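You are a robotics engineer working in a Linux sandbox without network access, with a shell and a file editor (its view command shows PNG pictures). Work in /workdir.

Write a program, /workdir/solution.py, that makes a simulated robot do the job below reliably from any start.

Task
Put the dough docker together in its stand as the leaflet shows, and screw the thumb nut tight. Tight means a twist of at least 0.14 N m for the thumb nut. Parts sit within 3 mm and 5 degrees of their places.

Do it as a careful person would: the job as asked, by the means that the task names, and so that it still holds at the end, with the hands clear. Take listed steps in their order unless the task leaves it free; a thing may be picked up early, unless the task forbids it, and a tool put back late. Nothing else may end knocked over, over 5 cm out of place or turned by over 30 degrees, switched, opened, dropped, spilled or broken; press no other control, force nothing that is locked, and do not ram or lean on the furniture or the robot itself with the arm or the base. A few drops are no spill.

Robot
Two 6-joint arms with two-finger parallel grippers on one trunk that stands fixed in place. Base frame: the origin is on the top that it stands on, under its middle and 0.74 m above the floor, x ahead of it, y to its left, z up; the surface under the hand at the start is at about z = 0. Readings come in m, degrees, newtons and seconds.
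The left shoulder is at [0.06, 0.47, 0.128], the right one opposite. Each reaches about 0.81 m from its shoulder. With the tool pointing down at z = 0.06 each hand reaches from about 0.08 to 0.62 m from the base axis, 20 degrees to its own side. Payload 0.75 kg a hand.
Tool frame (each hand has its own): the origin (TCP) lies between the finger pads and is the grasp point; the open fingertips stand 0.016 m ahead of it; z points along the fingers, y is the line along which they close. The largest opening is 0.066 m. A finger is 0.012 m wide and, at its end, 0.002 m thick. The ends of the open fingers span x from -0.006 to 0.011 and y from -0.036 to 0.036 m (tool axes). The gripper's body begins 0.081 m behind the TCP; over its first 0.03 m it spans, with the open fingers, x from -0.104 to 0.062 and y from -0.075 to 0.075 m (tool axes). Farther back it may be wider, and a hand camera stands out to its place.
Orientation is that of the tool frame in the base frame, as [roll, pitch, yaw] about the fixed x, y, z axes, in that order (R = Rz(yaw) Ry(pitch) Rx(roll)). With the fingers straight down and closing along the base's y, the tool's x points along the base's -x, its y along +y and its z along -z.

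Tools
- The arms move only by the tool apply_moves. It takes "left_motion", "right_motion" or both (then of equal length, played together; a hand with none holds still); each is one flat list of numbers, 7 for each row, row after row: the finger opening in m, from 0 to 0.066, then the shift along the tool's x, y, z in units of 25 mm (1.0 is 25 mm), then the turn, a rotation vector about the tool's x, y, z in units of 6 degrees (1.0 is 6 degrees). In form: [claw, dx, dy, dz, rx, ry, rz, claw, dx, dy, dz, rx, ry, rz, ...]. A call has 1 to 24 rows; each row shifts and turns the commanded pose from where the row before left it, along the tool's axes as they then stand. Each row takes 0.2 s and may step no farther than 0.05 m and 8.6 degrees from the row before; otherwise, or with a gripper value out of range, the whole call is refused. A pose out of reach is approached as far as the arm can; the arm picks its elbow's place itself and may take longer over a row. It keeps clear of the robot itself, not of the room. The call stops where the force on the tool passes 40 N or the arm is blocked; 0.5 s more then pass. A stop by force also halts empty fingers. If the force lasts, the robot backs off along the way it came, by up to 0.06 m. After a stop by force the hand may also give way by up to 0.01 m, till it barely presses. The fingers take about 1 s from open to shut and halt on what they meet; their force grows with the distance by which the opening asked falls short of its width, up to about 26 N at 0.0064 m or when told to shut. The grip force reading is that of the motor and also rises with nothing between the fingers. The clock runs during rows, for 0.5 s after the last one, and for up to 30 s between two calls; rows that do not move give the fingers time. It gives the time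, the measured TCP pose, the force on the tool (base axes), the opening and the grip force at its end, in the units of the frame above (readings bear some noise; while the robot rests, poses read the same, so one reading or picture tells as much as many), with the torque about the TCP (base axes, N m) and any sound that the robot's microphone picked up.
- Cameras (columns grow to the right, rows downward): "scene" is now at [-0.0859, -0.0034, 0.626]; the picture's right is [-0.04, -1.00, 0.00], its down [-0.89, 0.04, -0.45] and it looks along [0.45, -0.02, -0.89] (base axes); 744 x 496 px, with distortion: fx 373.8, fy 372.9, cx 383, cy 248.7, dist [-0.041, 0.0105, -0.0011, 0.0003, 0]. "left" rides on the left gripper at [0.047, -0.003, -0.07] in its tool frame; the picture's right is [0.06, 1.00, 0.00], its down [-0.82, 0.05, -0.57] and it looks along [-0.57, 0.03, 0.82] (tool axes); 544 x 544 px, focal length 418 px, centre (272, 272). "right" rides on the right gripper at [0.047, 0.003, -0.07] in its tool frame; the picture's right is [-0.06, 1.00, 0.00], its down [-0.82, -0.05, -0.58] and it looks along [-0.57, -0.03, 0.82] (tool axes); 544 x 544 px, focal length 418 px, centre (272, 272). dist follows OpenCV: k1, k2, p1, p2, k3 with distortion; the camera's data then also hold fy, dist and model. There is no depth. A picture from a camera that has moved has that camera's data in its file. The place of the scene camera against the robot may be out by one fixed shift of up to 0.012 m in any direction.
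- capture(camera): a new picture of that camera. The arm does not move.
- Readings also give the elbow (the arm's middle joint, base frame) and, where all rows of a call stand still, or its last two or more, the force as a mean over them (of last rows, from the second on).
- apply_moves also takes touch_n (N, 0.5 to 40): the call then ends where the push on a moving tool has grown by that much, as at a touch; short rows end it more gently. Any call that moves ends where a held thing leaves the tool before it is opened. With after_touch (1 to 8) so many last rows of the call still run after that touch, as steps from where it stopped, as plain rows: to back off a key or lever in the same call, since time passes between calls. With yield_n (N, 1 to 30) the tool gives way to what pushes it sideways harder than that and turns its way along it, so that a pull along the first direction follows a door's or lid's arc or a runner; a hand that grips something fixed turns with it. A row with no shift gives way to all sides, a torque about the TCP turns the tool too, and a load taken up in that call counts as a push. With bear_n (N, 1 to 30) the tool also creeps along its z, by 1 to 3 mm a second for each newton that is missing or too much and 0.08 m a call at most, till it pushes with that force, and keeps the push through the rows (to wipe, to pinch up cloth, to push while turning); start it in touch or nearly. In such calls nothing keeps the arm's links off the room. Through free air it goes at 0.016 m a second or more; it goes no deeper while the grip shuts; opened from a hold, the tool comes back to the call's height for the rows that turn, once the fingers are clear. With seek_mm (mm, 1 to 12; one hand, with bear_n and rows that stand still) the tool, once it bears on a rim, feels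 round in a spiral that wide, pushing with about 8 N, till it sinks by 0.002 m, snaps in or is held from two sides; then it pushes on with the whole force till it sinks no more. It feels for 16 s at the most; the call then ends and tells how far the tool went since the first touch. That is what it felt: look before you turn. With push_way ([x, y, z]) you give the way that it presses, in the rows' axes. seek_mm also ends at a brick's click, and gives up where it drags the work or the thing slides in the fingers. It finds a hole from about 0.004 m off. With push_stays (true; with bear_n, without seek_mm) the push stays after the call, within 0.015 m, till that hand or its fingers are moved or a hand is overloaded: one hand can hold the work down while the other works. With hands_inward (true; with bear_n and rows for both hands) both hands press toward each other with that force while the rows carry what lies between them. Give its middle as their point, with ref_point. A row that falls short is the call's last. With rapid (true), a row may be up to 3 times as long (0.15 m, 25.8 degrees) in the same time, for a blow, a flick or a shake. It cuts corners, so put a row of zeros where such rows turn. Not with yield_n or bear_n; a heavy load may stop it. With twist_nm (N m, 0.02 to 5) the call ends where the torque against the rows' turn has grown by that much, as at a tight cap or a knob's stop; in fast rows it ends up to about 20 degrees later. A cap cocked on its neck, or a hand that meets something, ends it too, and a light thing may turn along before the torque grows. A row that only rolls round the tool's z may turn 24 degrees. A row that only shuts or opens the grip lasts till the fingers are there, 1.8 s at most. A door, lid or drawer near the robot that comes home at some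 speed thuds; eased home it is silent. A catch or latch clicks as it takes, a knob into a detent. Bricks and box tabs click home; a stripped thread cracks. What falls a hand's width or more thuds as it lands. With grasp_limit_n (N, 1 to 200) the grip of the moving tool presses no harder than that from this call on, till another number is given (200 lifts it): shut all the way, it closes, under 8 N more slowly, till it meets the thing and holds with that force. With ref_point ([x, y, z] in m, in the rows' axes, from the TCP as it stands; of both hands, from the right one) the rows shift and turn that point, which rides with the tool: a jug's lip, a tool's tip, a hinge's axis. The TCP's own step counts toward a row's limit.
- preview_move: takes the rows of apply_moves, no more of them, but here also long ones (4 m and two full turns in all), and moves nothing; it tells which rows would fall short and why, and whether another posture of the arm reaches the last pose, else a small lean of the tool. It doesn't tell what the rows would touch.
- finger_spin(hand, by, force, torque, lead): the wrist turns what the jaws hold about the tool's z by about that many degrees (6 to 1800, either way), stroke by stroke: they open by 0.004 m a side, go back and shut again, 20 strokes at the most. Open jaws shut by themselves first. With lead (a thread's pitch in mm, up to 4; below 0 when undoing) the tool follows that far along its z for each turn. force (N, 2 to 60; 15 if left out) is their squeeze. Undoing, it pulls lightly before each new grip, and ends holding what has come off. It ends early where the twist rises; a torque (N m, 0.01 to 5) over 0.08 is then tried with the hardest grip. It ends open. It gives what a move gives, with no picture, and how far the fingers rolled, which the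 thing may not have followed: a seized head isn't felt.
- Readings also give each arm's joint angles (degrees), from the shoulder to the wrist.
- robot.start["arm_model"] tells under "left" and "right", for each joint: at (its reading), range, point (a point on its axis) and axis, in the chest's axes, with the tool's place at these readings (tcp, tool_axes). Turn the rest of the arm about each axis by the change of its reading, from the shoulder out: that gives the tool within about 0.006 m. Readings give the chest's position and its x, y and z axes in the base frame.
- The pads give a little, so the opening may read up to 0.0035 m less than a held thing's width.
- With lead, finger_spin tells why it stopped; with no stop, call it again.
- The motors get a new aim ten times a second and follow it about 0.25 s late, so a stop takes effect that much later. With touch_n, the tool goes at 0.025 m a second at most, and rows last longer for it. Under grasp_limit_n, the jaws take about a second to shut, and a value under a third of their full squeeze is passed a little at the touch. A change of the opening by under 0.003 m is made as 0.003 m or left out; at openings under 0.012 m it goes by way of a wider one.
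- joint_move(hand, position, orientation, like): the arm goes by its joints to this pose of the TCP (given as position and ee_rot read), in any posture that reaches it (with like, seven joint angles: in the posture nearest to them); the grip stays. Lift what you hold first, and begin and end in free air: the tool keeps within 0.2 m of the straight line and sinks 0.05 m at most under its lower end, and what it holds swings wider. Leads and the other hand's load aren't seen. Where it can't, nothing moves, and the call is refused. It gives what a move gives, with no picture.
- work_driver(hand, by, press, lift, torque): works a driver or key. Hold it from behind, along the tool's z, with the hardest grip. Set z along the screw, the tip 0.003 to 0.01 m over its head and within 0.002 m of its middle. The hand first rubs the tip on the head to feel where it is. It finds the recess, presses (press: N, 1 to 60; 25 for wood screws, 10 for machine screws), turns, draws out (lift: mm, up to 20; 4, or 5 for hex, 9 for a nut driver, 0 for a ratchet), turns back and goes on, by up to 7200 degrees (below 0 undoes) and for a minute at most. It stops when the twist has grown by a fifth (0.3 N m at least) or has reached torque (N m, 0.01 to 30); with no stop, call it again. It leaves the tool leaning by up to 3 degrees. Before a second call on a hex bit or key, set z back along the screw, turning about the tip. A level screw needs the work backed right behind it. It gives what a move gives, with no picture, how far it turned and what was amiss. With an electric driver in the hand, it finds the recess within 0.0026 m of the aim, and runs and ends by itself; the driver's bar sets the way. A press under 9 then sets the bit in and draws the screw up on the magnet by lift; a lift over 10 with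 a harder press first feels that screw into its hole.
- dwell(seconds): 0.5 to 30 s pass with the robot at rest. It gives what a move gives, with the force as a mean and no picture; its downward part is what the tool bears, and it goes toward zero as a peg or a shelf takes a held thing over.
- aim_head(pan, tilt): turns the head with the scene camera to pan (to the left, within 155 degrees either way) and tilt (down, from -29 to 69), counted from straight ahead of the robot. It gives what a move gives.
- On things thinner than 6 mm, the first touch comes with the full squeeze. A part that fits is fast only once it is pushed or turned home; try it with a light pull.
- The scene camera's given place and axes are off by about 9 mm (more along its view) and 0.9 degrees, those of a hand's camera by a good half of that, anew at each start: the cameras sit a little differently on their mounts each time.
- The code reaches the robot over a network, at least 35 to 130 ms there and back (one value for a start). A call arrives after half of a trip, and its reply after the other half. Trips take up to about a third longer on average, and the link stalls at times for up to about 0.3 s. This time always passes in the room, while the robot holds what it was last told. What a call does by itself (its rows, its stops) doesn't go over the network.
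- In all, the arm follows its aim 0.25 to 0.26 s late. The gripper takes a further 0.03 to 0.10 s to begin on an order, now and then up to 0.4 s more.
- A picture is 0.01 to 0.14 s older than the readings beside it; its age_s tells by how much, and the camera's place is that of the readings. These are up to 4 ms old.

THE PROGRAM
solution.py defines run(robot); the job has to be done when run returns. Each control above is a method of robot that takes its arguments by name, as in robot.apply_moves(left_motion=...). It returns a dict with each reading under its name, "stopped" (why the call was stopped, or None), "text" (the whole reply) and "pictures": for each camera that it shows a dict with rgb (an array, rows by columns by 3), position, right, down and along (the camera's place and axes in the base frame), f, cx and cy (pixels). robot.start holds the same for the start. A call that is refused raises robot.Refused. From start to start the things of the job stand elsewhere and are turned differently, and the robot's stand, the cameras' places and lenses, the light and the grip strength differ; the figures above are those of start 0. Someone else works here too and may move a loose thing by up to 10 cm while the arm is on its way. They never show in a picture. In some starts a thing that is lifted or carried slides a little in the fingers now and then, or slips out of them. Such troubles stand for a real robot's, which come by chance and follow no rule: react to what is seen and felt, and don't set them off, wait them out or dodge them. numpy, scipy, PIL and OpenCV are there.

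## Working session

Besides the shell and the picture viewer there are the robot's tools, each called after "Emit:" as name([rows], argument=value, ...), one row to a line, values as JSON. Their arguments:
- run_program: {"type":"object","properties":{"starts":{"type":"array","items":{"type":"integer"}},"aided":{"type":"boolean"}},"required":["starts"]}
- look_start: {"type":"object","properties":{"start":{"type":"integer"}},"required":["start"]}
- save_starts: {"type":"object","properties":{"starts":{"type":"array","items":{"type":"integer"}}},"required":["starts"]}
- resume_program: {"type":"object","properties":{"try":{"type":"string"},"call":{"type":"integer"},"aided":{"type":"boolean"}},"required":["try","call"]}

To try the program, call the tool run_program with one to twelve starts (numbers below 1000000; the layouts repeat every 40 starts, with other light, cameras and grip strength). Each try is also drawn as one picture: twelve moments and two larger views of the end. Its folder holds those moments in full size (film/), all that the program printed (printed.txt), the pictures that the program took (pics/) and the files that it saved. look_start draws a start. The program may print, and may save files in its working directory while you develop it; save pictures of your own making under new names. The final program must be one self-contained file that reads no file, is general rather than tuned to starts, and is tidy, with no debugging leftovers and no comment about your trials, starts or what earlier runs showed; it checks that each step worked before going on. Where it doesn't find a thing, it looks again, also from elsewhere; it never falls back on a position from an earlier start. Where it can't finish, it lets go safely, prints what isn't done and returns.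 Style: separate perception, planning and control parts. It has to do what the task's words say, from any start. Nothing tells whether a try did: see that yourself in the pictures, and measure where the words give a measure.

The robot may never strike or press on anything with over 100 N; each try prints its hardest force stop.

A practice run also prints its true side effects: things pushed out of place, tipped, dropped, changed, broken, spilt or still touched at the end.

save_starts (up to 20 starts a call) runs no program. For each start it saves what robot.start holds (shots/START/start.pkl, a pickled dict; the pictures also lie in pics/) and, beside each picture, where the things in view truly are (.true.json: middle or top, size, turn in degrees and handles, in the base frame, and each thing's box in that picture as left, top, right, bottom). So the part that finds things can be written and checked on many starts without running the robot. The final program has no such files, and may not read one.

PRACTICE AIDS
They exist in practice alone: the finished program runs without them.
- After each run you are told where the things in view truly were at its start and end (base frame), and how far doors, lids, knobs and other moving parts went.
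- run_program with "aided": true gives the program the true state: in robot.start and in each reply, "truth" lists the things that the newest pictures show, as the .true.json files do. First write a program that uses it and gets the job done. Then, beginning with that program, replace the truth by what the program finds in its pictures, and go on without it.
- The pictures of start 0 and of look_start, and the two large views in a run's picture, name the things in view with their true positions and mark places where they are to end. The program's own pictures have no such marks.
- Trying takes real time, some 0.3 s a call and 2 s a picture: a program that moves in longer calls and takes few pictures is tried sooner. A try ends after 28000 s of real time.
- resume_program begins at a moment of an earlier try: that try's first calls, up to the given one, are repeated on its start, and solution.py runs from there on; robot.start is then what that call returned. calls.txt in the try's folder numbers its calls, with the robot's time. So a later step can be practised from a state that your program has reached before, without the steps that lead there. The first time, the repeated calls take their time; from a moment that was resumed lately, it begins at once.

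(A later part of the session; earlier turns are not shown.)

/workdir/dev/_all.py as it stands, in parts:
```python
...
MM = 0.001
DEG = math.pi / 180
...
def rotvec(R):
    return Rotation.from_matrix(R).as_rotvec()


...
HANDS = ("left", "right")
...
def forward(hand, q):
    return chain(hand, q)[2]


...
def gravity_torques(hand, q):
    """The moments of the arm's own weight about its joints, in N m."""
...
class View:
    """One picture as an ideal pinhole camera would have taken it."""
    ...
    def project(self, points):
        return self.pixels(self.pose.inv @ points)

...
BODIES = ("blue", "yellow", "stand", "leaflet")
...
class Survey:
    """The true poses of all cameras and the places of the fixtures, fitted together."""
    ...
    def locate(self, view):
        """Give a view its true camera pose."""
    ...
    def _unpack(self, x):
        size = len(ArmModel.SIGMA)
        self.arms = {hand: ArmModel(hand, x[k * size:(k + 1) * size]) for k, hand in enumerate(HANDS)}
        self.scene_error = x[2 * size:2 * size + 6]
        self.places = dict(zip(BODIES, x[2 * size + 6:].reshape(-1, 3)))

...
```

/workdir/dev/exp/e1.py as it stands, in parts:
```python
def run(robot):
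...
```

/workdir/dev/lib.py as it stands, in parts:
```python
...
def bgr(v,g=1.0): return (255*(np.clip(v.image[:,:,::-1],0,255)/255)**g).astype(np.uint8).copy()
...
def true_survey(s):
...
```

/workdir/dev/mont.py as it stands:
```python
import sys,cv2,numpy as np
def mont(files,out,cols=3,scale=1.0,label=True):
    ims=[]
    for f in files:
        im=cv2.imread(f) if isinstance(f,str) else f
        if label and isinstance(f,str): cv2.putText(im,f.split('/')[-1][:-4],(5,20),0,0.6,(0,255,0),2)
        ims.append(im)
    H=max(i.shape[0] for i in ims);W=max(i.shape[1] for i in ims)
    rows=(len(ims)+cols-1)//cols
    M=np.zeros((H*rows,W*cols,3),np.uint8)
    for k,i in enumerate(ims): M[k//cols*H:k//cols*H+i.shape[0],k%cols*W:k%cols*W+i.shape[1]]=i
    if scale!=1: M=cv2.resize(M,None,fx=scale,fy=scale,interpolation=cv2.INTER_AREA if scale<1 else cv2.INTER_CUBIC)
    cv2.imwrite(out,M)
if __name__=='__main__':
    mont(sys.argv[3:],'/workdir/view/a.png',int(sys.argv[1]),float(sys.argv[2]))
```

Emit:
run_program(starts=[0,3,11,13,25,26,31,35,7,12,24,38])

```text
start 0: the program ran to its end; ended at 108 s after 91 calls; force stops 0; side effects: none; picture: runs/011_start0/film.png
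truly, at the start (base frame, m): end bush middle [0.09, -0.158, 0.009], turned 36.0 degrees; pin wheel middle [-0.022, 0.212, 0.013], turned 72.0 degrees; spacer ring middle [0.133, -0.214, 0.013], turned -12.0 degrees; pin wheel middle [-0.008, 0.302, 0.014], turned 21.0 degrees; spacer ring middle [0.054, -0.313, 0.013], turned -81.0 degrees; pin wheel middle [0.069, 0.164, 0.014], turned 89.0 degrees; spacer ring middle [0.199, -0.312, 0.013], turned 81.0 degrees; pin wheel middle [0.162, 0.287, 0.014], turned -90.0 degrees; spacer ring middle [-0.021, -0.308, 0.01], turned -62.0 degrees; pin wheel middle [0.203, 0.159, 0.014], turned -170.0 degrees; end bush middle [0.073, -0.22, 0.013], turned 73.0 degrees; thumb nut middle [0.008, -0.171, 0.017], turned -114.0 degrees; dough docker leaflet middle [0.389, 0.037, 0.133], turned -87.0 degrees; docker handle middle [0.167, -0.024, 0.084], turned -90.0 degrees; docker stand middle [0.167, -0.01, 0.045], turned -90.0 degrees; blue wheel board middle [0.117, 0.24, 0.004], turned -90.0 degrees
truly, at the end (base frame, m): end bush middle [0.09, -0.158, 0.009], turned 36.0 degrees; pin wheel middle [-0.022, 0.212, 0.013], turned 72.0 degrees; spacer ring middle [0.133, -0.214, 0.013], turned -12.0 degrees; pin wheel middle [-0.008, 0.302, 0.014], turned 21.0 degrees; spacer ring middle [0.054, -0.313, 0.013], turned -81.0 degrees; pin wheel middle [0.069, 0.164, 0.014], turned 89.0 degrees; spacer ring middle [0.199, -0.312, 0.013], turned 81.0 degrees; pin wheel middle [0.162, 0.287, 0.014], turned -90.0 degrees; spacer ring middle [-0.021, -0.308, 0.01], turned -62.0 degrees; pin wheel middle [0.203, 0.159, 0.014], turned -170.0 degrees; end bush middle [0.073, -0.22, 0.013], turned 73.0 degrees; thumb nut middle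 [0.008, -0.171, 0.017], turned -114.0 degrees; blue wheel board middle [0.117, 0.24, 0.004], turned -90.0 degrees; napkin middle [0.312, -0.521, 0.016], its own corners [[0.353, -0.553, 0.001], [0.301, -0.612, 0.016], [0.208, -0.491, 0.001], [0.41, -0.395, 0.001]], 34% lying open; docker stand middle [0.167, -0.01, 0.045], turned -90.0 degrees; docker handle middle [0.167, -0.024, 0.084], turned -90.0 degrees
/workdir/runs/011_start0 True 2
cal {'left': np.float64(0.967849223946785), 'right': np.float64(0.9712514092446449)} 19 cpu 3.6 t 91.0
STOP time_s: 107.5
left_position: [0.0442, 0.3019, 0.0666]
left_ee_rot: [-167.2, -23.0, 156.2]
left_contact_force: [-0.3, 0.0, 2.3]
left_ft_torque: [-0.14, -0.12, 0.09]
left_finger_gap: 0.0659
left_finger_force: 0.0
left_joint angles: [65.6, -23.5, 0.0, 150.7, 27.7, 64.4, 29.7]
left_elbow: [0.0331, 0.5291, 0.4271]
left hand out of reach, approached as far as the arm can: row 13 (row 13: the arm would m
Traceback (most recent call last):
  File "solution.py", line 1053, in run
    if travel(arm,P,viewpoints(Pv(p),p.pose.p,arm.q,0.15,seen)):
       ~~~~~~^^^^^^^^^^^^^^^^^^^^^^^^^^^^^^^^^^^^^^^^^^^^^^^^^^
  File "solution.py", line 1015, in travel
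    arm.follow(route);return True
    ~~~~~~~~~~^^^^^^^
  File "solution.py", line 986, in follow
    self.send(rows, **options)
    ~~~~~~~~~^^^^^^^^^^^^^^^^^
  File "solution.py", line 966, in send
    raise Setback(f"the {self.hand} arm was stopped: {reply['stopped'] or 'out of reach'}")
<run_path>.Setback: the left arm was stopped: out of reach

start 3: the program ran to its end; ended at 247 s after 214 calls; force stops 0; side effects: none; picture: runs/011_start3/film.png
truly, at the start (base frame, m): end bush middle [0.187, -0.264, 0.013], turned 92.0 degrees; pin wheel middle [0.057, 0.223, 0.014], turned -84.0 degrees; spacer ring middle [0.215, -0.32, 0.011], turned 37.0 degrees; pin wheel middle [0.279, 0.188, 0.014], turned 96.0 degrees; spacer ring middle [0.03, -0.217, 0.013], turned -132.0 degrees; pin wheel middle [0.145, 0.216, 0.014], turned -90.0 degrees; spacer ring middle [0.097, -0.235, 0.013], turned 154.0 degrees; pin wheel middle [0.212, 0.287, 0.014], turned -90.0 degrees; spacer ring middle [0.263, -0.278, 0.013], turned -19.0 degrees; pin wheel middle [0.024, 0.302, 0.011], turned -131.0 degrees; end bush middle [0.015, -0.157, 0.009], turned 44.0 degrees; thumb nut middle [0.011, -0.31, 0.013], turned 79.0 degrees; dough docker leaflet middle [0.434, 0.01, 0.133], turned -87.0 degrees; docker handle middle [0.217, -0.025, 0.084], turned -90.0 degrees; yellow parts board middle [0.157, -0.24, 0.004], turned -90.0 degrees; docker stand middle [0.217, -0.01, 0.045], turned -90.0 degrees
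truly, at the end (base frame, m): end bush middle [0.233, -0.234, 0.013], turned 94.0 degrees; pin wheel middle [0.057, 0.223, 0.014], turned -84.0 degrees; spacer ring middle [0.215, -0.32, 0.011], turned 37.0 degrees; pin wheel middle [0.279, 0.188, 0.014], turned 96.0 degrees; spacer ring middle [0.03, -0.217, 0.013], turned -132.0 degrees; pin wheel middle [0.145, 0.216, 0.014], turned -90.0 degrees; spacer ring middle [0.097, -0.235, 0.013], turned 154.0 degrees; pin wheel middle [0.212, 0.287, 0.014], turned -90.0 degrees; spacer ring middle [0.263, -0.278, 0.013], turned -19.0 degrees; pin wheel middle [0.024, 0.302, 0.011], turned -131.0 degrees; end bush middle [0.015, -0.157, 0.009], turned 44.0 degrees; thumb nut middle [0.011, -0.31, 0.013], turned 79.0 degrees; napkin middle [0.362, -0.521, 0.016], its own corners [[0.402, -0.553, 0.001], [0.35, -0.612, 0.016], [0.258, -0.491, 0.001], [0.46, -0.395, 0.001]], 34% lying open; yellow parts board middle [0.157, -0.24, 0.004], turned -90.0 degrees; blue wheel board middle [0.167, 0.24, 0.004], turned -90.0 degrees
/workdir/runs/011_start3 True 2
cal {'left': np.float64(0.9489736070381232), 'right': np.float64(0.9356995884773662)} 19 cpu 3.9 t 105.2
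end 246.9 [[[-0.16, -1.35, -0.83, -0.31, -0.12, -0.11], [0.11, 0.76, 0.45, 0.43, 0.75, 0.5]], [[-0.27, -1.37, -0.06, 0.26, -0.35, -0.35], [0.13, 0.48, 0.54, 0.6, 0.25, -0.16]]]

start 11: the program ran to its end; ended at 236 s after 214 calls; force stops 0; side effects: none; picture: runs/011_start11/film.png
truly, at the start (base frame, m): end bush middle [0.105, -0.188, 0.013], turned 55.0 degrees; pin wheel middle [-0.022, 0.197, 0.013], turned -113.0 degrees; spacer ring middle [0.247, -0.298, 0.01], turned 21.0 degrees; pin wheel middle [0.072, 0.287, 0.014], turned -90.0 degrees; spacer ring middle [0.002, -0.32, 0.01], turned 0.0 degrees; pin wheel middle [0.095, 0.183, 0.014], turned -25.0 degrees; spacer ring middle [0.159, -0.175, 0.013], turned 163.0 degrees; pin wheel middle [0.162, 0.287, 0.014], turned -90.0 degrees; spacer ring middle [0.143, -0.326, 0.01], turned -5.0 degrees; pin wheel middle [0.217, 0.21, 0.014], turned -17.0 degrees; end bush middle [0.156, -0.27, 0.013], turned -19.0 degrees; thumb nut middle [-0.036, -0.195, 0.014], turned 97.0 degrees; dough docker leaflet middle [0.375, 0.05, 0.133], turned -91.0 degrees; docker handle middle [0.167, -0.024, 0.084], turned -90.0 degrees; docker stand middle [0.167, -0.01, 0.045], turned -90.0 degrees; blue wheel board middle [0.117, 0.24, 0.004], turned -90.0 degrees
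truly, at the end (base frame, m): end bush middle [0.105, -0.188, 0.013], turned 55.0 degrees; pin wheel middle [-0.022, 0.197, 0.013], turned -113.0 degrees; spacer ring middle [0.247, -0.298, 0.01], turned 21.0 degrees; pin wheel middle [0.072, 0.287, 0.014], turned -90.0 degrees; spacer ring middle [0.002, -0.32, 0.01], turned 0.0 degrees; pin wheel middle [0.095, 0.183, 0.014], turned -25.0 degrees; spacer ring middle [0.159, -0.175, 0.013], turned 163.0 degrees; pin wheel middle [0.162, 0.287, 0.014], turned -90.0 degrees; spacer ring middle [0.143, -0.326, 0.01], turned -5.0 degrees; pin wheel middle [0.217, 0.21, 0.014], turned -17.0 degrees; end bush middle [0.156, -0.27, 0.013], turned -19.0 degrees; thumb nut middle [-0.036, -0.195, 0.014], turned 97.0 degrees; napkin middle [0.312, -0.521, 0.016], its own corners [[0.353, -0.553, 0.001], [0.301, -0.612, 0.016], [0.208, -0.491, 0.001], [0.41, -0.395, 0.001]], 34% lying open; blue wheel board middle [0.117, 0.24, 0.004], turned -90.0 degrees; yellow parts board middle [0.107, -0.24, 0.004], turned -90.0 degrees; dough docker leaflet middle [0.375, 0.05, 0.133], turned -91.0 degrees
/workdir/runs/011_start11 True 2
cal {'left': np.float64(0.953943580886586), 'right': np.float64(0.9344848123883264)} 19 cpu 3.8 t 90.0
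end 235.7 [[[0.08, -1.45, -0.76, 0.07, 0.1, -0.13], [0.16, 0.6, 0.2, 0.27, 0.41, 0.49]], [[-0.01, -0.82, -1.01, 0.06, -0.17, -0.11], [0.13, 1.36, 0.06, 0.49, 0.22, 0.41]]]

start 13: the program ran to its end; ended at 229 s after 213 calls; force stops 0; side effects: none; picture: runs/011_start13/film.png
truly, at the start (base frame, m): end bush middle [0.213, -0.224, 0.013], turned 60.0 degrees; pin wheel middle [-0.002, 0.243, 0.014], turned -58.0 degrees; spacer ring middle [0.07, -0.176, 0.013], turned 108.0 degrees; pin wheel middle [0.077, 0.297, 0.014], turned -93.0 degrees; spacer ring middle [0.051, -0.271, 0.013], turned 103.0 degrees; pin wheel middle [0.118, 0.201, 0.014], turned -93.0 degrees; spacer ring middle [0.238, -0.175, 0.011], turned 84.0 degrees; pin wheel middle [0.151, 0.28, 0.014], turned 56.0 degrees; spacer ring middle [0.102, -0.279, 0.013], turned -118.0 degrees; pin wheel middle [0.204, 0.155, 0.014], turned -93.0 degrees; end bush middle [-0.011, -0.165, 0.01], turned -2.0 degrees; thumb nut middle [0.255, -0.283, 0.013], turned 87.0 degrees; dough docker leaflet middle [0.395, 0.048, 0.133], turned -95.0 degrees; docker handle middle [0.167, -0.024, 0.084], turned -90.0 degrees; docker stand middle [0.167, -0.01, 0.045], turned -90.0 degrees; blue wheel board middle [0.12, 0.248, 0.004], turned -93.0 degrees
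truly, at the end (base frame, m): end bush middle [0.213, -0.224, 0.013], turned 60.0 degrees; pin wheel middle [-0.002, 0.243, 0.014], turned -58.0 degrees; spacer ring middle [0.07, -0.176, 0.013], turned 108.0 degrees; pin wheel middle [0.077, 0.297, 0.014], turned -93.0 degrees; spacer ring middle [0.051, -0.271, 0.013], turned 103.0 degrees; pin wheel middle [0.118, 0.201, 0.014], turned -93.0 degrees; spacer ring middle [0.238, -0.175, 0.011], turned 84.0 degrees; pin wheel middle [0.151, 0.28, 0.014], turned 56.0 degrees; spacer ring middle [0.102, -0.279, 0.013], turned -118.0 degrees; pin wheel middle [0.204, 0.155, 0.014], turned -93.0 degrees; end bush middle [-0.011, -0.165, 0.01], turned -2.0 degrees; thumb nut middle [0.255, -0.283, 0.013], turned 87.0 degrees; napkin middle [0.312, -0.521, 0.016], its own corners [[0.353, -0.553, 0.001], [0.301, -0.612, 0.016], [0.208, -0.491, 0.001], [0.41, -0.395, 0.001]], 34% lying open; blue wheel board middle [0.12, 0.248, 0.004], turned -93.0 degrees; yellow parts board middle [0.101, -0.244, 0.004], turned -88.0 degrees; dough docker leaflet middle [0.395, 0.048, 0.133], turned -95.0 degrees
/workdir/runs/011_start13 True 2
cal {'left': np.float64(0.9905921416712784), 'right': np.float64(0.9045736871823828)} 19 cpu 3.5 t 91.8
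end 229.2 [[[-0.03, -1.3, -0.59, -0.07, -0.23, -0.35], [0.15, 0.78, 0.53, 0.39, 0.33, 0.37]], [[-0.12, -0.99, -0.78, 0.19, -0.34, -0.36], [-0.08, 0.9, 0.36, 0.91, 0.23, 0.2]]]

start 25: the program ran to its end; ended at 240 s after 216 calls; force stops 0; side effects: none; picture: runs/011_start25/film.png
truly, at the start (base frame, m): end bush middle [0.021, -0.199, 0.013], turned 135.0 degrees; pin wheel middle [0.008, 0.22, 0.014], turned -141.0 degrees; spacer ring middle [0.158, -0.257, 0.013], turned -107.0 degrees; pin wheel middle [0.074, 0.292, 0.014], turned -93.0 degrees; spacer ring middle [-0.034, -0.265, 0.01], turned -20.0 degrees; pin wheel middle [0.094, 0.203, 0.014], turned 86.0 degrees; spacer ring middle [0.197, -0.229, 0.013], turned 74.0 degrees; pin wheel middle [0.164, 0.287, 0.014], turned -93.0 degrees; spacer ring middle [0.033, -0.293, 0.013], turned -144.0 degrees; pin wheel middle [0.207, 0.148, 0.014], turned 163.0 degrees; end bush middle [0.103, -0.176, 0.012], turned -93.0 degrees; thumb nut middle [0.208, -0.183, 0.017], turned 32.0 degrees; dough docker leaflet middle [0.389, 0.087, 0.133], turned -86.0 degrees; docker handle middle [0.167, -0.024, 0.084], turned -90.0 degrees; docker stand middle [0.167, -0.01, 0.045], turned -90.0 degrees; blue wheel board middle [0.116, 0.243, 0.004], turned -93.0 degrees
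truly, at the end (base frame, m): end bush middle [0.021, -0.199, 0.013], turned 135.0 degrees; pin wheel middle [0.008, 0.22, 0.014], turned -141.0 degrees; spacer ring middle [0.158, -0.257, 0.013], turned -107.0 degrees; pin wheel middle [0.074, 0.292, 0.014], turned -93.0 degrees; spacer ring middle [-0.034, -0.265, 0.01], turned -20.0 degrees; pin wheel middle [0.094, 0.203, 0.014], turned 86.0 degrees; spacer ring middle [0.197, -0.229, 0.013], turned 74.0 degrees; pin wheel middle [0.164, 0.287, 0.014], turned -93.0 degrees; spacer ring middle [0.033, -0.293, 0.013], turned -144.0 degrees; pin wheel middle [0.207, 0.148, 0.014], turned 163.0 degrees; end bush middle [0.103, -0.176, 0.012], turned -93.0 degrees; thumb nut middle [0.208, -0.183, 0.017], turned 32.0 degrees; napkin middle [0.312, -0.521, 0.016], its own corners [[0.353, -0.553, 0.001], [0.301, -0.612, 0.016], [0.208, -0.491, 0.001], [0.41, -0.395, 0.001]], 34% lying open; dough docker leaflet middle [0.389, 0.087, 0.133], turned -86.0 degrees; blue wheel board middle [0.116, 0.243, 0.004], turned -93.0 degrees; yellow parts board middle [0.106, -0.254, 0.004], turned -90.0 degrees
/workdir/runs/011_start25 True 2
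cal {'left': np.float64(0.953962703962704), 'right': np.float64(0.9632395175186674)} 19 cpu 3.7 t 91.6
not allowed right [ 60. -29. 163.  66.  41.  74.]
end 240.2 [[[-0.14, -1.26, -0.68, 0.32, -0.13, -0.34], [0.03, 0.73, 0.31, 0.56, 0.41, 0.16]], [[0.19, -1.05, -0.4, -0.05, -0.41, -0.13], [0.22, 0.85, 0.39, 0.53, -0.01, 0.37]]]

start 26: the program ran to its end; ended at 234 s after 214 calls; force stops 0; side effects: none; picture: runs/011_start26/film.png
truly, at the start (base frame, m): end bush middle [0.215, -0.301, 0.01], turned -30.0 degrees; pin wheel middle [-0.014, 0.301, 0.014], turned 37.0 degrees; spacer ring middle [-0.016, -0.301, 0.01], turned 163.0 degrees; pin wheel middle [0.065, 0.288, 0.014], turned -90.0 degrees; spacer ring middle [0.162, -0.253, 0.013], turned -51.0 degrees; pin wheel middle [0.03, 0.186, 0.014], turned 33.0 degrees; spacer ring middle [0.116, -0.313, 0.01], turned 56.0 degrees; pin wheel middle [0.155, 0.288, 0.014], turned -90.0 degrees; spacer ring middle [-0.032, -0.179, 0.01], turned -90.0 degrees; pin wheel middle [0.176, 0.152, 0.014], turned -87.0 degrees; end bush middle [0.196, -0.166, 0.013], turned -68.0 degrees; thumb nut middle [0.247, -0.156, 0.014], turned -3.0 degrees; docker handle middle [0.167, -0.025, 0.084], turned -90.0 degrees; yellow parts board middle [0.115, -0.232, 0.004], turned -81.0 degrees; docker stand middle [0.167, -0.01, 0.045], turned -90.0 degrees; dough docker leaflet middle [0.393, 0.097, 0.133], turned -95.0 degrees
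truly, at the end (base frame, m): end bush middle [0.215, -0.301, 0.01], turned -30.0 degrees; pin wheel middle [-0.014, 0.301, 0.014], turned 37.0 degrees; spacer ring middle [-0.016, -0.301, 0.01], turned 163.0 degrees; pin wheel middle [0.129, 0.221, 0.014], turned -90.0 degrees; spacer ring middle [0.162, -0.253, 0.013], turned -51.0 degrees; pin wheel middle [0.03, 0.186, 0.014], turned 33.0 degrees; spacer ring middle [0.116, -0.313, 0.01], turned 56.0 degrees; pin wheel middle [0.155, 0.288, 0.014], turned -90.0 degrees; spacer ring middle [-0.032, -0.179, 0.01], turned -90.0 degrees; pin wheel middle [0.176, 0.152, 0.014], turned -87.0 degrees; end bush middle [0.196, -0.166, 0.013], turned -68.0 degrees; thumb nut middle [0.247, -0.156, 0.014], turned -3.0 degrees; napkin middle [0.312, -0.521, 0.016], its own corners [[0.352, -0.553, 0.001], [0.3, -0.612, 0.016], [0.208, -0.491, 0.001], [0.41, -0.395, 0.001]], 34% lying open; dough docker leaflet middle [0.393, 0.097, 0.133], turned -95.0 degrees; yellow parts board middle [0.115, -0.232, 0.004], turned -81.0 degrees; blue wheel board middle [0.11, 0.241, 0.004], turned -90.0 degrees
/workdir/runs/011_start26 True 2
cal {'left': np.float64(0.970879440885265), 'right': np.float64(0.9259938837920489)} 19 cpu 3.6 t 90.8
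end 234.0 [[[-0.25, -1.81, -0.88, 0.65, -0.06, -0.73], [-0.07, 0.56, 0.29, 1.21, 0.51, -0.13]], [[-0.09, -1.27, -0.66, -0.09, -0.26, -0.24], [0.04, 0.7, 0.35, 0.75, 0.44, 0.19]]]

start 31: the program ran to its end; ended at 235 s after 215 calls; force stops 0; side effects: none; picture: runs/011_start31/film.png
truly, at the start (base frame, m): end bush middle [0.029, -0.162, 0.01], turned 27.0 degrees; pin wheel middle [0.008, 0.181, 0.014], turned -179.0 degrees; spacer ring middle [0.226, -0.199, 0.013], turned -5.0 degrees; pin wheel middle [0.009, 0.304, 0.014], turned -99.0 degrees; spacer ring middle [-0.039, -0.214, 0.01], turned 100.0 degrees; pin wheel middle [0.092, 0.171, 0.014], turned -174.0 degrees; spacer ring middle [0.084, -0.182, 0.013], turned -112.0 degrees; pin wheel middle [0.096, 0.291, 0.014], turned -62.0 degrees; spacer ring middle [0.165, -0.303, 0.013], turned 89.0 degrees; pin wheel middle [0.208, 0.152, 0.014], turned -101.0 degrees; end bush middle [0.228, -0.325, 0.009], turned 164.0 degrees; thumb nut middle [0.158, -0.171, 0.017], turned 158.0 degrees; dough docker leaflet middle [0.365, 0.019, 0.133], turned -89.0 degrees; docker handle middle [0.167, -0.024, 0.084], turned -90.0 degrees; docker stand middle [0.167, -0.01, 0.045], turned -90.0 degrees; blue wheel board middle [0.1, 0.244, 0.004], turned -91.0 degrees
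truly, at the end (base frame, m): end bush middle [0.029, -0.162, 0.01], turned 27.0 degrees; pin wheel middle [0.008, 0.181, 0.014], turned -179.0 degrees; spacer ring middle [0.226, -0.199, 0.013], turned -5.0 degrees; pin wheel middle [0.009, 0.304, 0.014], turned -99.0 degrees; spacer ring middle [-0.039, -0.214, 0.01], turned 100.0 degrees; pin wheel middle [0.092, 0.171, 0.014], turned -174.0 degrees; spacer ring middle [0.084, -0.182, 0.013], turned -112.0 degrees; pin wheel middle [0.096, 0.291, 0.014], turned -62.0 degrees; spacer ring middle [0.165, -0.303, 0.013], turned 89.0 degrees; pin wheel middle [0.208, 0.152, 0.014], turned -101.0 degrees; end bush middle [0.228, -0.325, 0.009], turned 164.0 degrees; thumb nut middle [0.158, -0.171, 0.017], turned 158.0 degrees; napkin middle [0.312, -0.521, 0.016], its own corners [[0.353, -0.553, 0.001], [0.301, -0.612, 0.016], [0.208, -0.491, 0.001], [0.41, -0.395, 0.001]], 34% lying open; yellow parts board middle [0.108, -0.243, 0.004], turned -88.0 degrees; blue wheel board middle [0.1, 0.244, 0.004], turned -91.0 degrees
/workdir/runs/011_start31 True 2
cal {'left': np.float64(0.9566425792106726), 'right': np.float64(0.9386174016686532)} 19 cpu 3.5 t 92.2
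not allowed left [ 61. -26. 162.  77.  25.  77.]
end 235.4 [[[-0.13, -1.83, -0.58, 0.35, -0.1, -0.24], [0.08, 0.59, 0.52, 0.51, 0.38, 0.06]], [[-0.12, -1.31, -1.0, -0.03, 0.18, -0.04], [0.03, 1.07, -0.0, 0.23, 0.75, 0.28]]]

start 35: the program ran to its end; ended at 240 s after 217 calls; force stops 0; side effects: none; picture: runs/011_start35/film.png
truly, at the start (base frame, m): end bush middle [0.059, -0.212, 0.012], turned -109.0 degrees; pin wheel middle [0.028, 0.137, 0.013], turned -75.0 degrees; spacer ring middle [0.298, -0.24, 0.01], turned -99.0 degrees; pin wheel middle [0.038, 0.241, 0.014], turned 129.0 degrees; spacer ring middle [0.265, -0.344, 0.013], turned 31.0 degrees; pin wheel middle [0.183, 0.113, 0.014], turned 8.0 degrees; spacer ring middle [0.16, -0.21, 0.01], turned -149.0 degrees; pin wheel middle [0.212, 0.237, 0.014], turned -90.0 degrees; spacer ring middle [0.29, -0.293, 0.013], turned 163.0 degrees; pin wheel middle [0.272, 0.14, 0.014], turned -82.0 degrees; end bush middle [0.123, -0.326, 0.013], turned -153.0 degrees; thumb nut middle [0.234, -0.197, 0.013], turned 175.0 degrees; docker handle middle [0.217, -0.074, 0.084], turned -90.0 degrees; dough docker leaflet middle [0.437, -0.025, 0.133], turned -87.0 degrees; docker stand middle [0.217, -0.06, 0.045], turned -90.0 degrees; blue wheel board middle [0.167, 0.19, 0.004], turned -90.0 degrees
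truly, at the end (base frame, m): end bush middle [0.059, -0.212, 0.012], turned -109.0 degrees; pin wheel middle [0.028, 0.137, 0.013], turned -75.0 degrees; spacer ring middle [0.298, -0.24, 0.01], turned -99.0 degrees; pin wheel middle [0.038, 0.241, 0.014], turned 129.0 degrees; spacer ring middle [0.265, -0.344, 0.013], turned 31.0 degrees; pin wheel middle [0.183, 0.113, 0.014], turned 8.0 degrees; spacer ring middle [0.16, -0.21, 0.01], turned -149.0 degrees; pin wheel middle [0.212, 0.237, 0.014], turned -90.0 degrees; spacer ring middle [0.29, -0.293, 0.013], turned 163.0 degrees; pin wheel middle [0.272, 0.14, 0.014], turned -82.0 degrees; end bush middle [0.123, -0.326, 0.013], turned -153.0 degrees; thumb nut middle [0.234, -0.197, 0.013], turned 175.0 degrees; napkin middle [0.362, -0.571, 0.016], its own corners [[0.403, -0.603, 0.001], [0.351, -0.662, 0.016], [0.258, -0.541, 0.001], [0.46, -0.445, 0.001]], 34% lying open; yellow parts board middle [0.157, -0.29, 0.004], turned -90.0 degrees; blue wheel board middle [0.167, 0.19, 0.004], turned -90.0 degrees; docker handle middle [0.217, -0.074, 0.084], turned -90.0 degrees
/workdir/runs/011_start35 True 2
cal {'left': np.float64(0.9019300991131977), 'right': np.float64(0.9058699101004759)} 19 cpu 3.7 t 94.2
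end 240.3 [[[0.04, -1.09, -0.74, -0.23, -0.13, -0.04], [0.32, 1.01, 0.24, 0.11, 0.37, 0.25]], [[-0.01, -1.31, -0.46, -0.44, -0.26, -0.06], [0.25, 0.79, 0.3, 0.42, 0.34, 0.46]]]

start 7: the program ran to its end; ended at 229 s after 214 calls; force stops 0; side effects: none; picture: runs/011_start7/film.png
truly, at the start (base frame, m): end bush middle [0.028, -0.21, 0.013], turned 37.0 degrees; pin wheel middle [-0.027, 0.253, 0.011], turned 135.0 degrees; spacer ring middle [0.147, -0.301, 0.013], turned -32.0 degrees; pin wheel middle [0.072, 0.287, 0.014], turned -90.0 degrees; spacer ring middle [0.176, -0.235, 0.013], turned 117.0 degrees; pin wheel middle [0.077, 0.157, 0.014], turned -126.0 degrees; spacer ring middle [0.227, -0.218, 0.013], turned 106.0 degrees; pin wheel middle [0.149, 0.269, 0.014], turned 87.0 degrees; spacer ring middle [0.125, -0.237, 0.013], turned 83.0 degrees; pin wheel middle [0.216, 0.137, 0.011], turned -4.0 degrees; end bush middle [-0.013, -0.317, 0.012], turned 32.0 degrees; thumb nut middle [0.229, -0.158, 0.014], turned -94.0 degrees; dough docker leaflet middle [0.388, 0.08, 0.133], turned -94.0 degrees; docker handle middle [0.167, -0.024, 0.084], turned -90.0 degrees; docker stand middle [0.167, -0.01, 0.045], turned -90.0 degrees; blue wheel board middle [0.117, 0.24, 0.004], turned -90.0 degrees
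truly, at the end (base frame, m): end bush middle [0.028, -0.21, 0.013], turned 37.0 degrees; pin wheel middle [-0.027, 0.253, 0.011], turned 135.0 degrees; spacer ring middle [0.147, -0.301, 0.013], turned -32.0 degrees; pin wheel middle [0.072, 0.287, 0.014], turned -90.0 degrees; spacer ring middle [0.176, -0.235, 0.013], turned 117.0 degrees; pin wheel middle [0.077, 0.157, 0.014], turned -126.0 degrees; spacer ring middle [0.227, -0.218, 0.013], turned 106.0 degrees; pin wheel middle [0.149, 0.269, 0.014], turned 87.0 degrees; spacer ring middle [0.186, -0.29, 0.013], turned 71.0 degrees; pin wheel middle [0.216, 0.137, 0.011], turned -4.0 degrees; end bush middle [-0.013, -0.318, 0.012], turned 32.0 degrees; thumb nut middle [0.229, -0.158, 0.014], turned -94.0 degrees; napkin middle [0.312, -0.521, 0.016], its own corners [[0.353, -0.553, 0.001], [0.301, -0.612, 0.016], [0.208, -0.491, 0.001], [0.41, -0.395, 0.001]], 34% lying open; blue wheel board middle [0.117, 0.24, 0.004], turned -90.0 degrees; dough docker leaflet middle [0.388, 0.08, 0.133], turned -94.0 degrees; yellow parts board middle [0.107, -0.24, 0.004], turned -90.0 degrees
/workdir/runs/011_start7 True 2
cal {'left': np.float64(0.9638403990024937), 'right': np.float64(0.9292426755113322)} 19 cpu 3.5 t 90.1
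end 228.8 [[[0.12, -1.41, -0.69, 0.13, -0.1, -0.03], [0.22, 0.8, 0.57, 0.48, 0.41, 0.49]], [[-0.22, -1.23, -0.31, 0.36, -0.16, -0.52], [-0.08, 0.56, 0.15, 0.7, 0.23, -0.02]]]

start 12: the program ran to its end; ended at 244 s after 215 calls; force stops 0; side effects: none; picture: runs/011_start12/film.png
truly, at the start (base frame, m): end bush middle [0.271, -0.367, 0.012], turned 43.0 degrees; pin wheel middle [0.079, 0.143, 0.014], turned -90.0 degrees; spacer ring middle [0.133, -0.332, 0.013], turned -119.0 degrees; pin wheel middle [0.026, 0.234, 0.012], turned 102.0 degrees; spacer ring middle [0.272, -0.21, 0.011], turned -108.0 degrees; pin wheel middle [0.179, 0.157, 0.014], turned 147.0 degrees; spacer ring middle [0.049, -0.308, 0.013], turned -106.0 degrees; pin wheel middle [0.176, 0.241, 0.014], turned -14.0 degrees; spacer ring middle [0.18, -0.295, 0.013], turned -177.0 degrees; pin wheel middle [0.284, 0.146, 0.014], turned 79.0 degrees; end bush middle [0.132, -0.229, 0.013], turned -89.0 degrees; thumb nut middle [0.209, -0.372, 0.014], turned -79.0 degrees; yellow parts board middle [0.157, -0.29, 0.004], turned -90.0 degrees; docker handle middle [0.217, -0.074, 0.084], turned -90.0 degrees; napkin middle [0.362, -0.571, 0.016], its own corners [[0.403, -0.603, 0.001], [0.351, -0.662, 0.016], [0.258, -0.541, 0.001], [0.46, -0.445, 0.001]], 34% lying open; docker stand middle [0.217, -0.06, 0.045], turned -90.0 degrees
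truly, at the end (base frame, m): end bush middle [0.271, -0.367, 0.012], turned 43.0 degrees; pin wheel middle [0.079, 0.143, 0.014], turned -90.0 degrees; spacer ring middle [0.133, -0.332, 0.013], turned -119.0 degrees; pin wheel middle [0.026, 0.234, 0.012], turned 102.0 degrees; spacer ring middle [0.272, -0.21, 0.011], turned -108.0 degrees; pin wheel middle [0.179, 0.157, 0.014], turned 147.0 degrees; spacer ring middle [0.049, -0.308, 0.013], turned -106.0 degrees; pin wheel middle [0.176, 0.241, 0.014], turned -14.0 degrees; spacer ring middle [0.18, -0.295, 0.013], turned -177.0 degrees; pin wheel middle [0.284, 0.146, 0.014], turned 79.0 degrees; end bush middle [0.132, -0.229, 0.013], turned -89.0 degrees; thumb nut middle [0.209, -0.372, 0.014], turned -79.0 degrees; napkin middle [0.362, -0.571, 0.016], its own corners [[0.403, -0.603, 0.001], [0.351, -0.662, 0.016], [0.258, -0.541, 0.001], [0.46, -0.445, 0.001]], 34% lying open; yellow parts board middle [0.157, -0.29, 0.004], turned -90.0 degrees; blue wheel board middle [0.167, 0.19, 0.004], turned -90.0 degrees; docker handle middle [0.217, -0.074, 0.084], turned -90.0 degrees
/workdir/runs/011_start12 True 2
cal {'left': np.float64(0.9315304948216341), 'right': np.float64(0.9466882067851373)} 19 cpu 3.9 t 93.8
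end 244.0 [[[-0.03, -1.73, -0.77, 0.38, -0.18, -0.23], [0.06, 0.58, 0.42, 1.03, 0.19, 0.16]], [[-0.07, -1.47, -0.78, -0.05, -0.11, -0.18], [0.26, 0.32, 0.16, 0.44, 0.26, 0.35]]]

start 24: the program ran to its end; ended at 243 s after 218 calls; force stops 0; side effects: none; picture: runs/011_start24/film.png
truly, at the start (base frame, m): end bush middle [0.122, -0.208, 0.013], turned 0.0 degrees; pin wheel middle [0.079, 0.143, 0.014], turned -90.0 degrees; spacer ring middle [0.267, -0.353, 0.013], turned -114.0 degrees; pin wheel middle [0.105, 0.254, 0.014], turned -112.0 degrees; spacer ring middle [0.219, -0.228, 0.013], turned 170.0 degrees; pin wheel middle [0.167, 0.143, 0.014], turned -90.0 degrees; spacer ring middle [0.057, -0.27, 0.013], turned 156.0 degrees; pin wheel middle [0.212, 0.237, 0.014], turned -90.0 degrees; spacer ring middle [0.062, -0.229, 0.013], turned 104.0 degrees; pin wheel middle [0.243, 0.108, 0.014], turned 152.0 degrees; end bush middle [0.272, -0.229, 0.013], turned -99.0 degrees; thumb nut middle [0.119, -0.364, 0.013], turned 90.0 degrees; dough docker leaflet middle [0.435, 0.005, 0.133], turned -91.0 degrees; docker handle middle [0.217, -0.074, 0.084], turned -90.0 degrees; docker stand middle [0.217, -0.06, 0.045], turned -90.0 degrees; yellow parts board middle [0.173, -0.282, 0.004], turned -91.0 degrees
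truly, at the end (base frame, m): end bush middle [0.122, -0.208, 0.013], turned 0.0 degrees; pin wheel middle [0.079, 0.143, 0.014], turned -90.0 degrees; spacer ring middle [0.267, -0.353, 0.013], turned -114.0 degrees; pin wheel middle [0.105, 0.254, 0.014], turned -112.0 degrees; spacer ring middle [0.219, -0.228, 0.013], turned 170.0 degrees; pin wheel middle [0.167, 0.143, 0.014], turned -90.0 degrees; spacer ring middle [0.057, -0.27, 0.013], turned 156.0 degrees; pin wheel middle [0.212, 0.237, 0.014], turned -90.0 degrees; spacer ring middle [0.062, -0.229, 0.013], turned 104.0 degrees; pin wheel middle [0.243, 0.108, 0.014], turned 152.0 degrees; end bush middle [0.272, -0.229, 0.013], turned -99.0 degrees; thumb nut middle [0.119, -0.364, 0.013], turned 90.0 degrees; napkin middle [0.362, -0.571, 0.016], its own corners [[0.403, -0.603, 0.001], [0.351, -0.662, 0.016], [0.258, -0.541, 0.001], [0.46, -0.445, 0.001]], 34% lying open; yellow parts board middle [0.173, -0.282, 0.004], turned -91.0 degrees; blue wheel board middle [0.167, 0.19, 0.004], turned -90.0 degrees; docker handle middle [0.217, -0.074, 0.084], turned -90.0 degrees
/workdir/runs/011_start24 True 2
cal {'left': np.float64(0.9463243873978997), 'right': np.float64(0.9502308876346844)} 19 cpu 3.7 t 95.4
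not allowed right [  52.  -30.  148.    5.   69. -147.]
not allowed right [  58.  -29.  147.    3.   70. -160.]
end 242.9 [[[0.1, -1.43, -0.69, -0.22, -0.09, -0.07], [0.19, 0.96, 0.34, 0.16, 0.22, 0.24]], [[-0.03, -1.49, -0.58, 0.05, -0.29, -0.13], [0.14, 0.74, 0.5, 0.59, 0.12, 0.09]]]

start 38: the program ran to its end; ended at 256 s after 217 calls; force stops 0; side effects: none; picture: runs/011_start38/film.png
truly, at the start (base frame, m): end bush middle [0.115, -0.304, 0.013], turned 36.0 degrees; pin wheel middle [0.029, 0.193, 0.014], turned -90.0 degrees; spacer ring middle [0.069, -0.159, 0.01], turned -93.0 degrees; pin wheel middle [0.052, 0.271, 0.014], turned -89.0 degrees; spacer ring middle [0.248, -0.213, 0.01], turned -25.0 degrees; pin wheel middle [0.117, 0.193, 0.014], turned -90.0 degrees; spacer ring middle [0.081, -0.21, 0.013], turned 43.0 degrees; pin wheel middle [0.135, 0.286, 0.014], turned 127.0 degrees; spacer ring middle [-0.035, -0.222, 0.01], turned 20.0 degrees; pin wheel middle [0.221, 0.189, 0.014], turned 163.0 degrees; end bush middle [0.024, -0.259, 0.013], turned -106.0 degrees; thumb nut middle [0.183, -0.305, 0.017], turned -50.0 degrees; dough docker leaflet middle [0.394, 0.06, 0.133], turned -96.0 degrees; docker handle middle [0.167, -0.025, 0.084], turned -90.0 degrees; docker stand middle [0.167, -0.01, 0.045], turned -90.0 degrees; blue wheel board middle [0.117, 0.24, 0.004], turned -90.0 degrees
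truly, at the end (base frame, m): end bush middle [0.115, -0.304, 0.013], turned 36.0 degrees; pin wheel middle [0.029, 0.193, 0.014], turned -90.0 degrees; spacer ring middle [0.069, -0.159, 0.01], turned -93.0 degrees; pin wheel middle [0.052, 0.271, 0.014], turned -89.0 degrees; spacer ring middle [0.248, -0.213, 0.01], turned -25.0 degrees; pin wheel middle [0.117, 0.193, 0.014], turned -90.0 degrees; spacer ring middle [0.081, -0.21, 0.013], turned 43.0 degrees; pin wheel middle [0.135, 0.286, 0.014], turned 127.0 degrees; spacer ring middle [-0.035, -0.222, 0.01], turned 20.0 degrees; pin wheel middle [0.221, 0.189, 0.014], turned 163.0 degrees; end bush middle [0.024, -0.259, 0.013], turned -106.0 degrees; thumb nut middle [0.183, -0.305, 0.017], turned -50.0 degrees; napkin middle [0.312, -0.521, 0.016], its own corners [[0.352, -0.553, 0.001], [0.3, -0.612, 0.016], [0.208, -0.491, 0.001], [0.41, -0.395, 0.001]], 34% lying open; yellow parts board middle [0.107, -0.24, 0.004], turned -90.0 degrees; blue wheel board middle [0.117, 0.24, 0.004], turned -90.0 degrees; dough docker leaflet middle [0.394, 0.06, 0.133], turned -96.0 degrees
/workdir/runs/011_start38 True 2
cal {'left': np.float64(0.9818859882791688), 'right': np.float64(0.9514884233737596)} 19 cpu 3.8 t 97.4
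not allowed left [ 60. -29. 162.  69.  41.  70.]
end 256.4 [[[0.08, -1.0, -1.19, -0.28, -0.05, 0.04], [0.14, 1.18, 0.23, 0.28, 0.59, 0.29]], [[-0.11, -1.16, -0.51, -0.18, -0.45, -0.28], [-0.04, 0.76, 0.54, 0.42, 0.11, 0.26]]]
```

```bash
cd /workdir/dev && cat >> lib.py <<'E'
def load(run):
    D=pickle.load(open(f'/workdir/runs/{run}/log.pkl','rb'));S=Survey({});S._unpack(D['cal'].copy());D['S']=S
    def view(i):
        c,p,g,t,tr=D['pics'][i];p=dict(p);p['rgb']=cv2.imdecode(p['rgb'],1);return S.locate(View(c,p,g))
    D['view']=view;D['s']=int(run.split('start')[1]);return D
def runs(n): return sorted((r.split('/')[-1] for r in glob.glob(f'/workdir/runs/{n:03d}_start*')),key=lambda r:int(r.split('start')[1]))
E
cat > t4.py <<'E'
from lib import *
E=[]
for r in runs(11):
    D=load(r);S=D['S'];T=true_survey(D['s'])
    print(r,*[((S.places[n]-T.places[n])/[MM,MM,DEG]).round(1) for n in BODIES],*[(S.arms[h].errors[:6]/DEG).round(1) for h in HANDS])
    for h,t,b,goal,cmd,q,sp,n in D['log']: E.append(np.r_[(q-goal)/DEG,(forward(h,q).p-forward(h,goal).p)/MM,(goal-b)/DEG,(cmd-q)/DEG,gravity_torques(h,q)[1:3],n])
E=np.array(E);print(len(E),'err sd',E[:,:9].std(0).round(2),'max',abs(E[:,:9]).max(0).round(1))
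for j in range(6):
    print('joint',j,[ '%s: %.2f+-%.2f'%(nm,E[m,15+j].mean(),E[m,15+j].std()) for nm,m in (('<<',E[:,9+j]<-8),('<',(E[:,9+j]<-0.3)&(E[:,9+j]>-8)),('>',(E[:,9+j]>0.3)&(E[:,9+j]<8)),('>>',E[:,9+j]>8))])
E
python3 t4.py
```

```text
011_start0 [-1.1 -0.2  0.1] [13.9 -5.5  0.3] [-0.3 -0.9  0.1] [ 3.   0.2 -0.4] [-0.2  0.4 -0.5  0.1  0.4  2.2] [ 1.2  0.8  0.2 -4.3  0.2 -1.2]
011_start3 [-7.7  4.7 -0.1] [ 4.7  0.3 -0.2] [5.4 1.4 0. ] [9.2 0.5 0.2] [-0.1  0.6 -0.2 -0.9 -0.3  1.3] [-0.6  0.5  0.4  0.9 -1.2  3.3]
011_start7 [ 0.9 -0.4 -0. ] [-4.8 -5.6 -0.9] [ 0.4 -0.8 -0.2] [ 4.7 -1.4 -0.2] [-0.2 -0.1  0.3  0.4 -0.4 -1. ] [-1.3 -0.4  0.3  2.2  1.4 -0.6]
011_start11 [-1.9  1.8  0.6] [20.4 14.3  1.7] [1.  1.1 0.7] [4.1 2.9 0.4] [ 0.4  0.8  1.1 -3.5  1.5 -1.3] [ 1.8  0.3  0.2 -3.4 -0.7  1.2]
011_start12 [-4.2 -5.6  1. ] [ 2.7 -0.7 -0.1] [3.1 0.5 0.1] [-1.7 -1.6  0.8] [ 0.2 -0.6  1.2 -0.9 -0.4 -0.8] [ 0.2  1.   0.3 -1.9  0.3 -0.7]
011_start13 [ 0.8 -2.1 -0.1] [ 1.7  5.6 -1.4] [-1.8 -3.3 -0.7] [ 2.5 -4.1 -1.5] [-0.1  0.4 -0.7  1.7  0.6 -2.6] [-1.6 -1.2  0.3  1.5  2.7  1.5]
011_start24 [-1.1  5.9  0.2] [-2.5  0.6 -0.2] [-2.6  2.1  0.2] [1.2 1.7 0.3] [ 0.6 -1.   1.1 -1.8  0.3 -0.7] [-0.3  0.6  0.5  0.3  1.3 -3.6]
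011_start25 [ 2.8 -0.2  0.2] [15.4 -2.   1. ] [ 3.4  0.4 -0. ] [6.6 0.3 0. ] [-0.4  0.7  0.9 -0.   0.   4.5] [-0.   0.7 -0.6 -0.8 -0.1 -4.3]
011_start26 [-4.1 -1.4  0.7] [ 5.  -0.5  0.5] [2.9 1.  0.5] [7.  1.9 0.5] [ 0.3  0.3  0.7 -2.7  0.5 -1. ] [ 0.9  0.1  0.2 -1.7 -1.4  1.1]
011_start31 [-2.9  0.2  1.1] [2.5 2.3 0.1] [0.1 0.9 0.5] [2.9 2.4 0.3] [-0.7  0.5  0.9 -0.2  2.1 -2.6] [ 0.4  0.2 -0.3 -0.6 -0.6  1. ]
011_start35 [2.9 0.3 0.4] [-2.3  1.4  0.5] [5.4 0.8 0.4] [8.5 1.6 0.6] [-1.3  1.  -1.   2.1  1.7 -0. ] [ 0.8  1.  -0.2 -1.8 -1.2 -2.5]
011_start38 [3.  3.6 0.1] [ 8.3  8.7 -0.2] [3.9 3.4 0. ] [7.  2.9 0.1] [ 0.9  0.8 -0.3 -3.5  0.1  1.6] [-0.5  0.7  0.5  1.2 -0.4  3.3]
628 err sd [0.38 0.4  0.33 0.5  0.32 0.52 1.34 1.43 2.57] max [ 1.5  2.4  1.5  1.6  1.   2.   4.9  4.9 21.9]
joint 0 ['<<: 0.10+-0.47', '<: -0.18+-0.24', '>: 0.10+-0.29', '>>: 0.19+-0.31']
joint 1 ['<<: -0.60+-0.59', '<: -0.51+-0.62', '>: 0.82+-0.33', '>>: 0.83+-0.33']
joint 2 ['<<: -0.68+-0.42', '<: -0.59+-0.36', '>: 0.18+-0.27', '>>: 0.35+-0.31']
joint 3 ['<<: -0.22+-0.54', '<: 0.10+-0.49', '>: 0.31+-0.51', '>>: 0.32+-0.50']
joint 4 ['<<: -0.19+-0.31', '<: -0.13+-0.28', '>: 0.31+-0.32', '>>: 0.35+-0.36']
joint 5 ['<<: -0.18+-0.54', '<: -0.22+-0.44', '>: 0.15+-0.47', '>>: 0.39+-0.51']
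```

```bash
cd /workdir/dev && cat > t4.py <<'E'
from lib import *
D=load('011_start26')
for h,t,b,goal,cmd,q,sp,n in D['log']:
    if h=='left':
        A,B=forward(h,cmd),forward(h,q)
        print('%3d %2d'%(t,n),'dq',(np.round((goal-b)/DEG)).astype(int),'cmd-q',((cmd-q)/DEG).round(2),((A.p-B.p)/MM).round(1),(rotvec(A.R@B.R.T)/DEG).round(2))
E
python3 t4.py; sed -n 1,12p ../runs/011_start26/calls.txt | cut -c1-200
```

```text
  7 16 dq [ 63   1  14   2 -21 163] cmd-q [-0.2   0.26  0.11  1.02  0.06 -0.45] [-2.1 -0.7 -2.2] [-0.06  1.06 -0.13]
 11  7 dq [  5 -23  38  19 -53  -9] cmd-q [-0.08 -1.36  0.35  1.82 -0.24 -1.17] [-2.4  0.9  7. ] [-1.61  0.29 -0.01]
 14  8 dq [  1 -36   4   1  58 -25] cmd-q [-0.75  0.03 -0.52  1.2   0.82 -0.75] [-2.6 -0.1  3.7] [-0.28  0.91 -0.37]
 17  6 dq [-52  17  -7   4  -6 -15] cmd-q [-0.21  0.75 -0.91  0.33  0.1   0.57] [ 3.5 -1.6  3.4] [-0.37  0.28  0.69]
 21  8 dq [ 25  41 -20  27 -11 -33] cmd-q [ 0.21  0.77 -0.81  1.12  0.03 -0.59] [ 0.9 -5.8  2. ] [-0.98  0.34 -0.23]
 24 10 dq [-53  -9  10 -15  33 -37] cmd-q [-0.28 -0.9   0.64 -0.    0.5  -0.04] [-4.7  0.3  1.7] [-0.14  0.11 -0.01]
 31 21 dq [ 61  12  -8 -37  -8 -53] cmd-q [-0.3   0.45  0.54  0.7  -0.48 -0.38] [-1.9  0.6 -4.5] [-0.08  0.96  0.24]
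 37 22 dq [  22   20  -46    1   -3 -139] cmd-q [-0.24  0.09 -0.86  1.1  -0.13 -0.73] [-0.8 -3.8  3.8] [-1.12  0.75 -0.5 ]
 41 12 dq [-20 -71  69  -3 -18 -20] cmd-q [-1.59 -0.64  0.52  1.4  -0.64 -1.41] [-0.  1. -1.] [-0.97  0.3   0.17]
 49 29 dq [-49  39 -43   7  28 165] cmd-q [-0.16  0.99 -1.02  0.16  0.61  0.26] [3.3 0.  0.2] [-0.11  0.59  0.39]
 98 12 dq [ 45   5  35  13 -22  27] cmd-q [-0.04  0.32  0.61  0.86 -0.17 -0.65] [-3.9  0.7 -2.9] [-0.09  1.07 -0.06]
102 12 dq [ -1 -24  18  -1 -18 -81] cmd-q [-0.28 -0.49  0.28  0.97 -0.25 -1.08] [-1.2 -1.2  0.8] [-0.94  0.11 -0.28]
108 18 dq [ 18  24 -14  30   4 120] cmd-q [ 0.07  0.57 -0.87  1.44  0.65 -0.17] [-2.3 -5.7  3.7] [-0.44  1.33  0.34]
111  6 dq [ -3 -17  24  31 -21   4] cmd-q [-0.1  -0.91  0.29  1.5   0.4  -0.12] [-1.3 -1.3  4.6] [-1.07  0.9   0.81]
114  7 dq [ -2  -3 -12 -46  26   1] cmd-q [-0.31 -0.65 -1.04  0.64  1.04 -0.5 ] [ 0.5 -4.2  7.7] [-1.19  0.24 -0.2 ]
122 25 dq [   8   -2    0  -10   -2 -167] cmd-q [ 0.27 -0.78 -0.34  0.85  0.23 -0.65] [-2.5 -3.1  4.5] [-1.24  0.34 -0.55]
126 12 dq [  2  18 -14 -17 -24 -68] cmd-q [-0.07  0.46 -0.98  1.17 -0.29 -1.26] [ 0.1 -6.8  3.1] [-0.89  0.28 -0.5 ]
132 20 dq [ -8   5  -7  15  13 122] cmd-q [-0.28  0.27 -0.64  1.39  0.31 -0.25] [-0.6 -3.8  2.2] [-0.63  1.01  0.71]
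137 15 dq [  7 -18  24  25  17  95] cmd-q [-0.14 -0.49  0.04  1.28  0.89 -0.24] [-3.8 -0.3  4. ] [-0.33  1.34  0.3 ]
139  4 dq [ -3  19 -10  -1  11 -23] cmd-q [-0.22  1.1  -1.12  0.8   1.08 -0.79] [-0.2 -4.9  2.6] [-0.11  1.4  -0.2 ]
144 15 dq [ -3   2 -34  -6 -21  93] cmd-q [-0.61  0.44  0.43  1.6  -0.14 -1.2 ] [ 0.6 -0.3 -3.6] [-0.23  1.11  0.04]
146  1 dq [-5  2 -3  2  2 -5] cmd-q [-0.83  0.38 -0.57  1.63  0.24 -1.04] [ 3.3 -2.4  3. ] [-1.01  0.88  0.2 ]
148  2 dq [ 2 -8  9  0 -2  1] cmd-q [-0.01 -1.49  0.44  0.99 -0.19  0.1 ] [-3.3  1.3  8.6] [-1.5   0.31  0.41]
151  2 dq [ 7  7 -8 -3 -2  8] cmd-q [-0.14  0.76 -1.25  1.04  0.11 -0.17] [ 0.7 -6.3  3.6] [-0.78  0.72  0.18]
156 16 dq [ -64  -11   -8  -26   41 -130] cmd-q [ 0.44 -0.76 -0.71 -0.12  0.25  0.45] [-1.  -1.8  7.6] [ 0.02 -1.22  0.03]
1 1.4 s preview_move
2 3.6 s apply_moves
3 3.8 s preview_move
4 7.6 s apply_moves
5 8.7 s dwell
6 8.8 s capture
7 8.8 s preview_move
8 11.1 s apply_moves
9 12.2 s dwell
10 12.3 s capture
11 12.3 s preview_move
12 14.7 s apply_moves
```

```bash
cd /workdir/dev && cat > t4.py <<'E'
from lib import *
ims=[]
for r in runs(11):
    D=load(r);n=0
    for i,name,p in D['tags']:
        if name!='tip': continue
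        v=D['view'](i);px=v.project(p)
        im=cv2.resize(cv2.getRectSubPix(bgr(v),(100,100),tuple(map(float,px))),(200,200),interpolation=cv2.INTER_CUBIC)
        cv2.drawMarker(im,(100,100),(0,255,0),0,6);ims.append(im);n+=1
    ims+=[np.zeros((200,200,3),np.uint8)]*((-n)%8)
mont(ims[:64],'/workdir/view/a.png',8,1)
E
python3 t4.py
```

```text
(no output)
```

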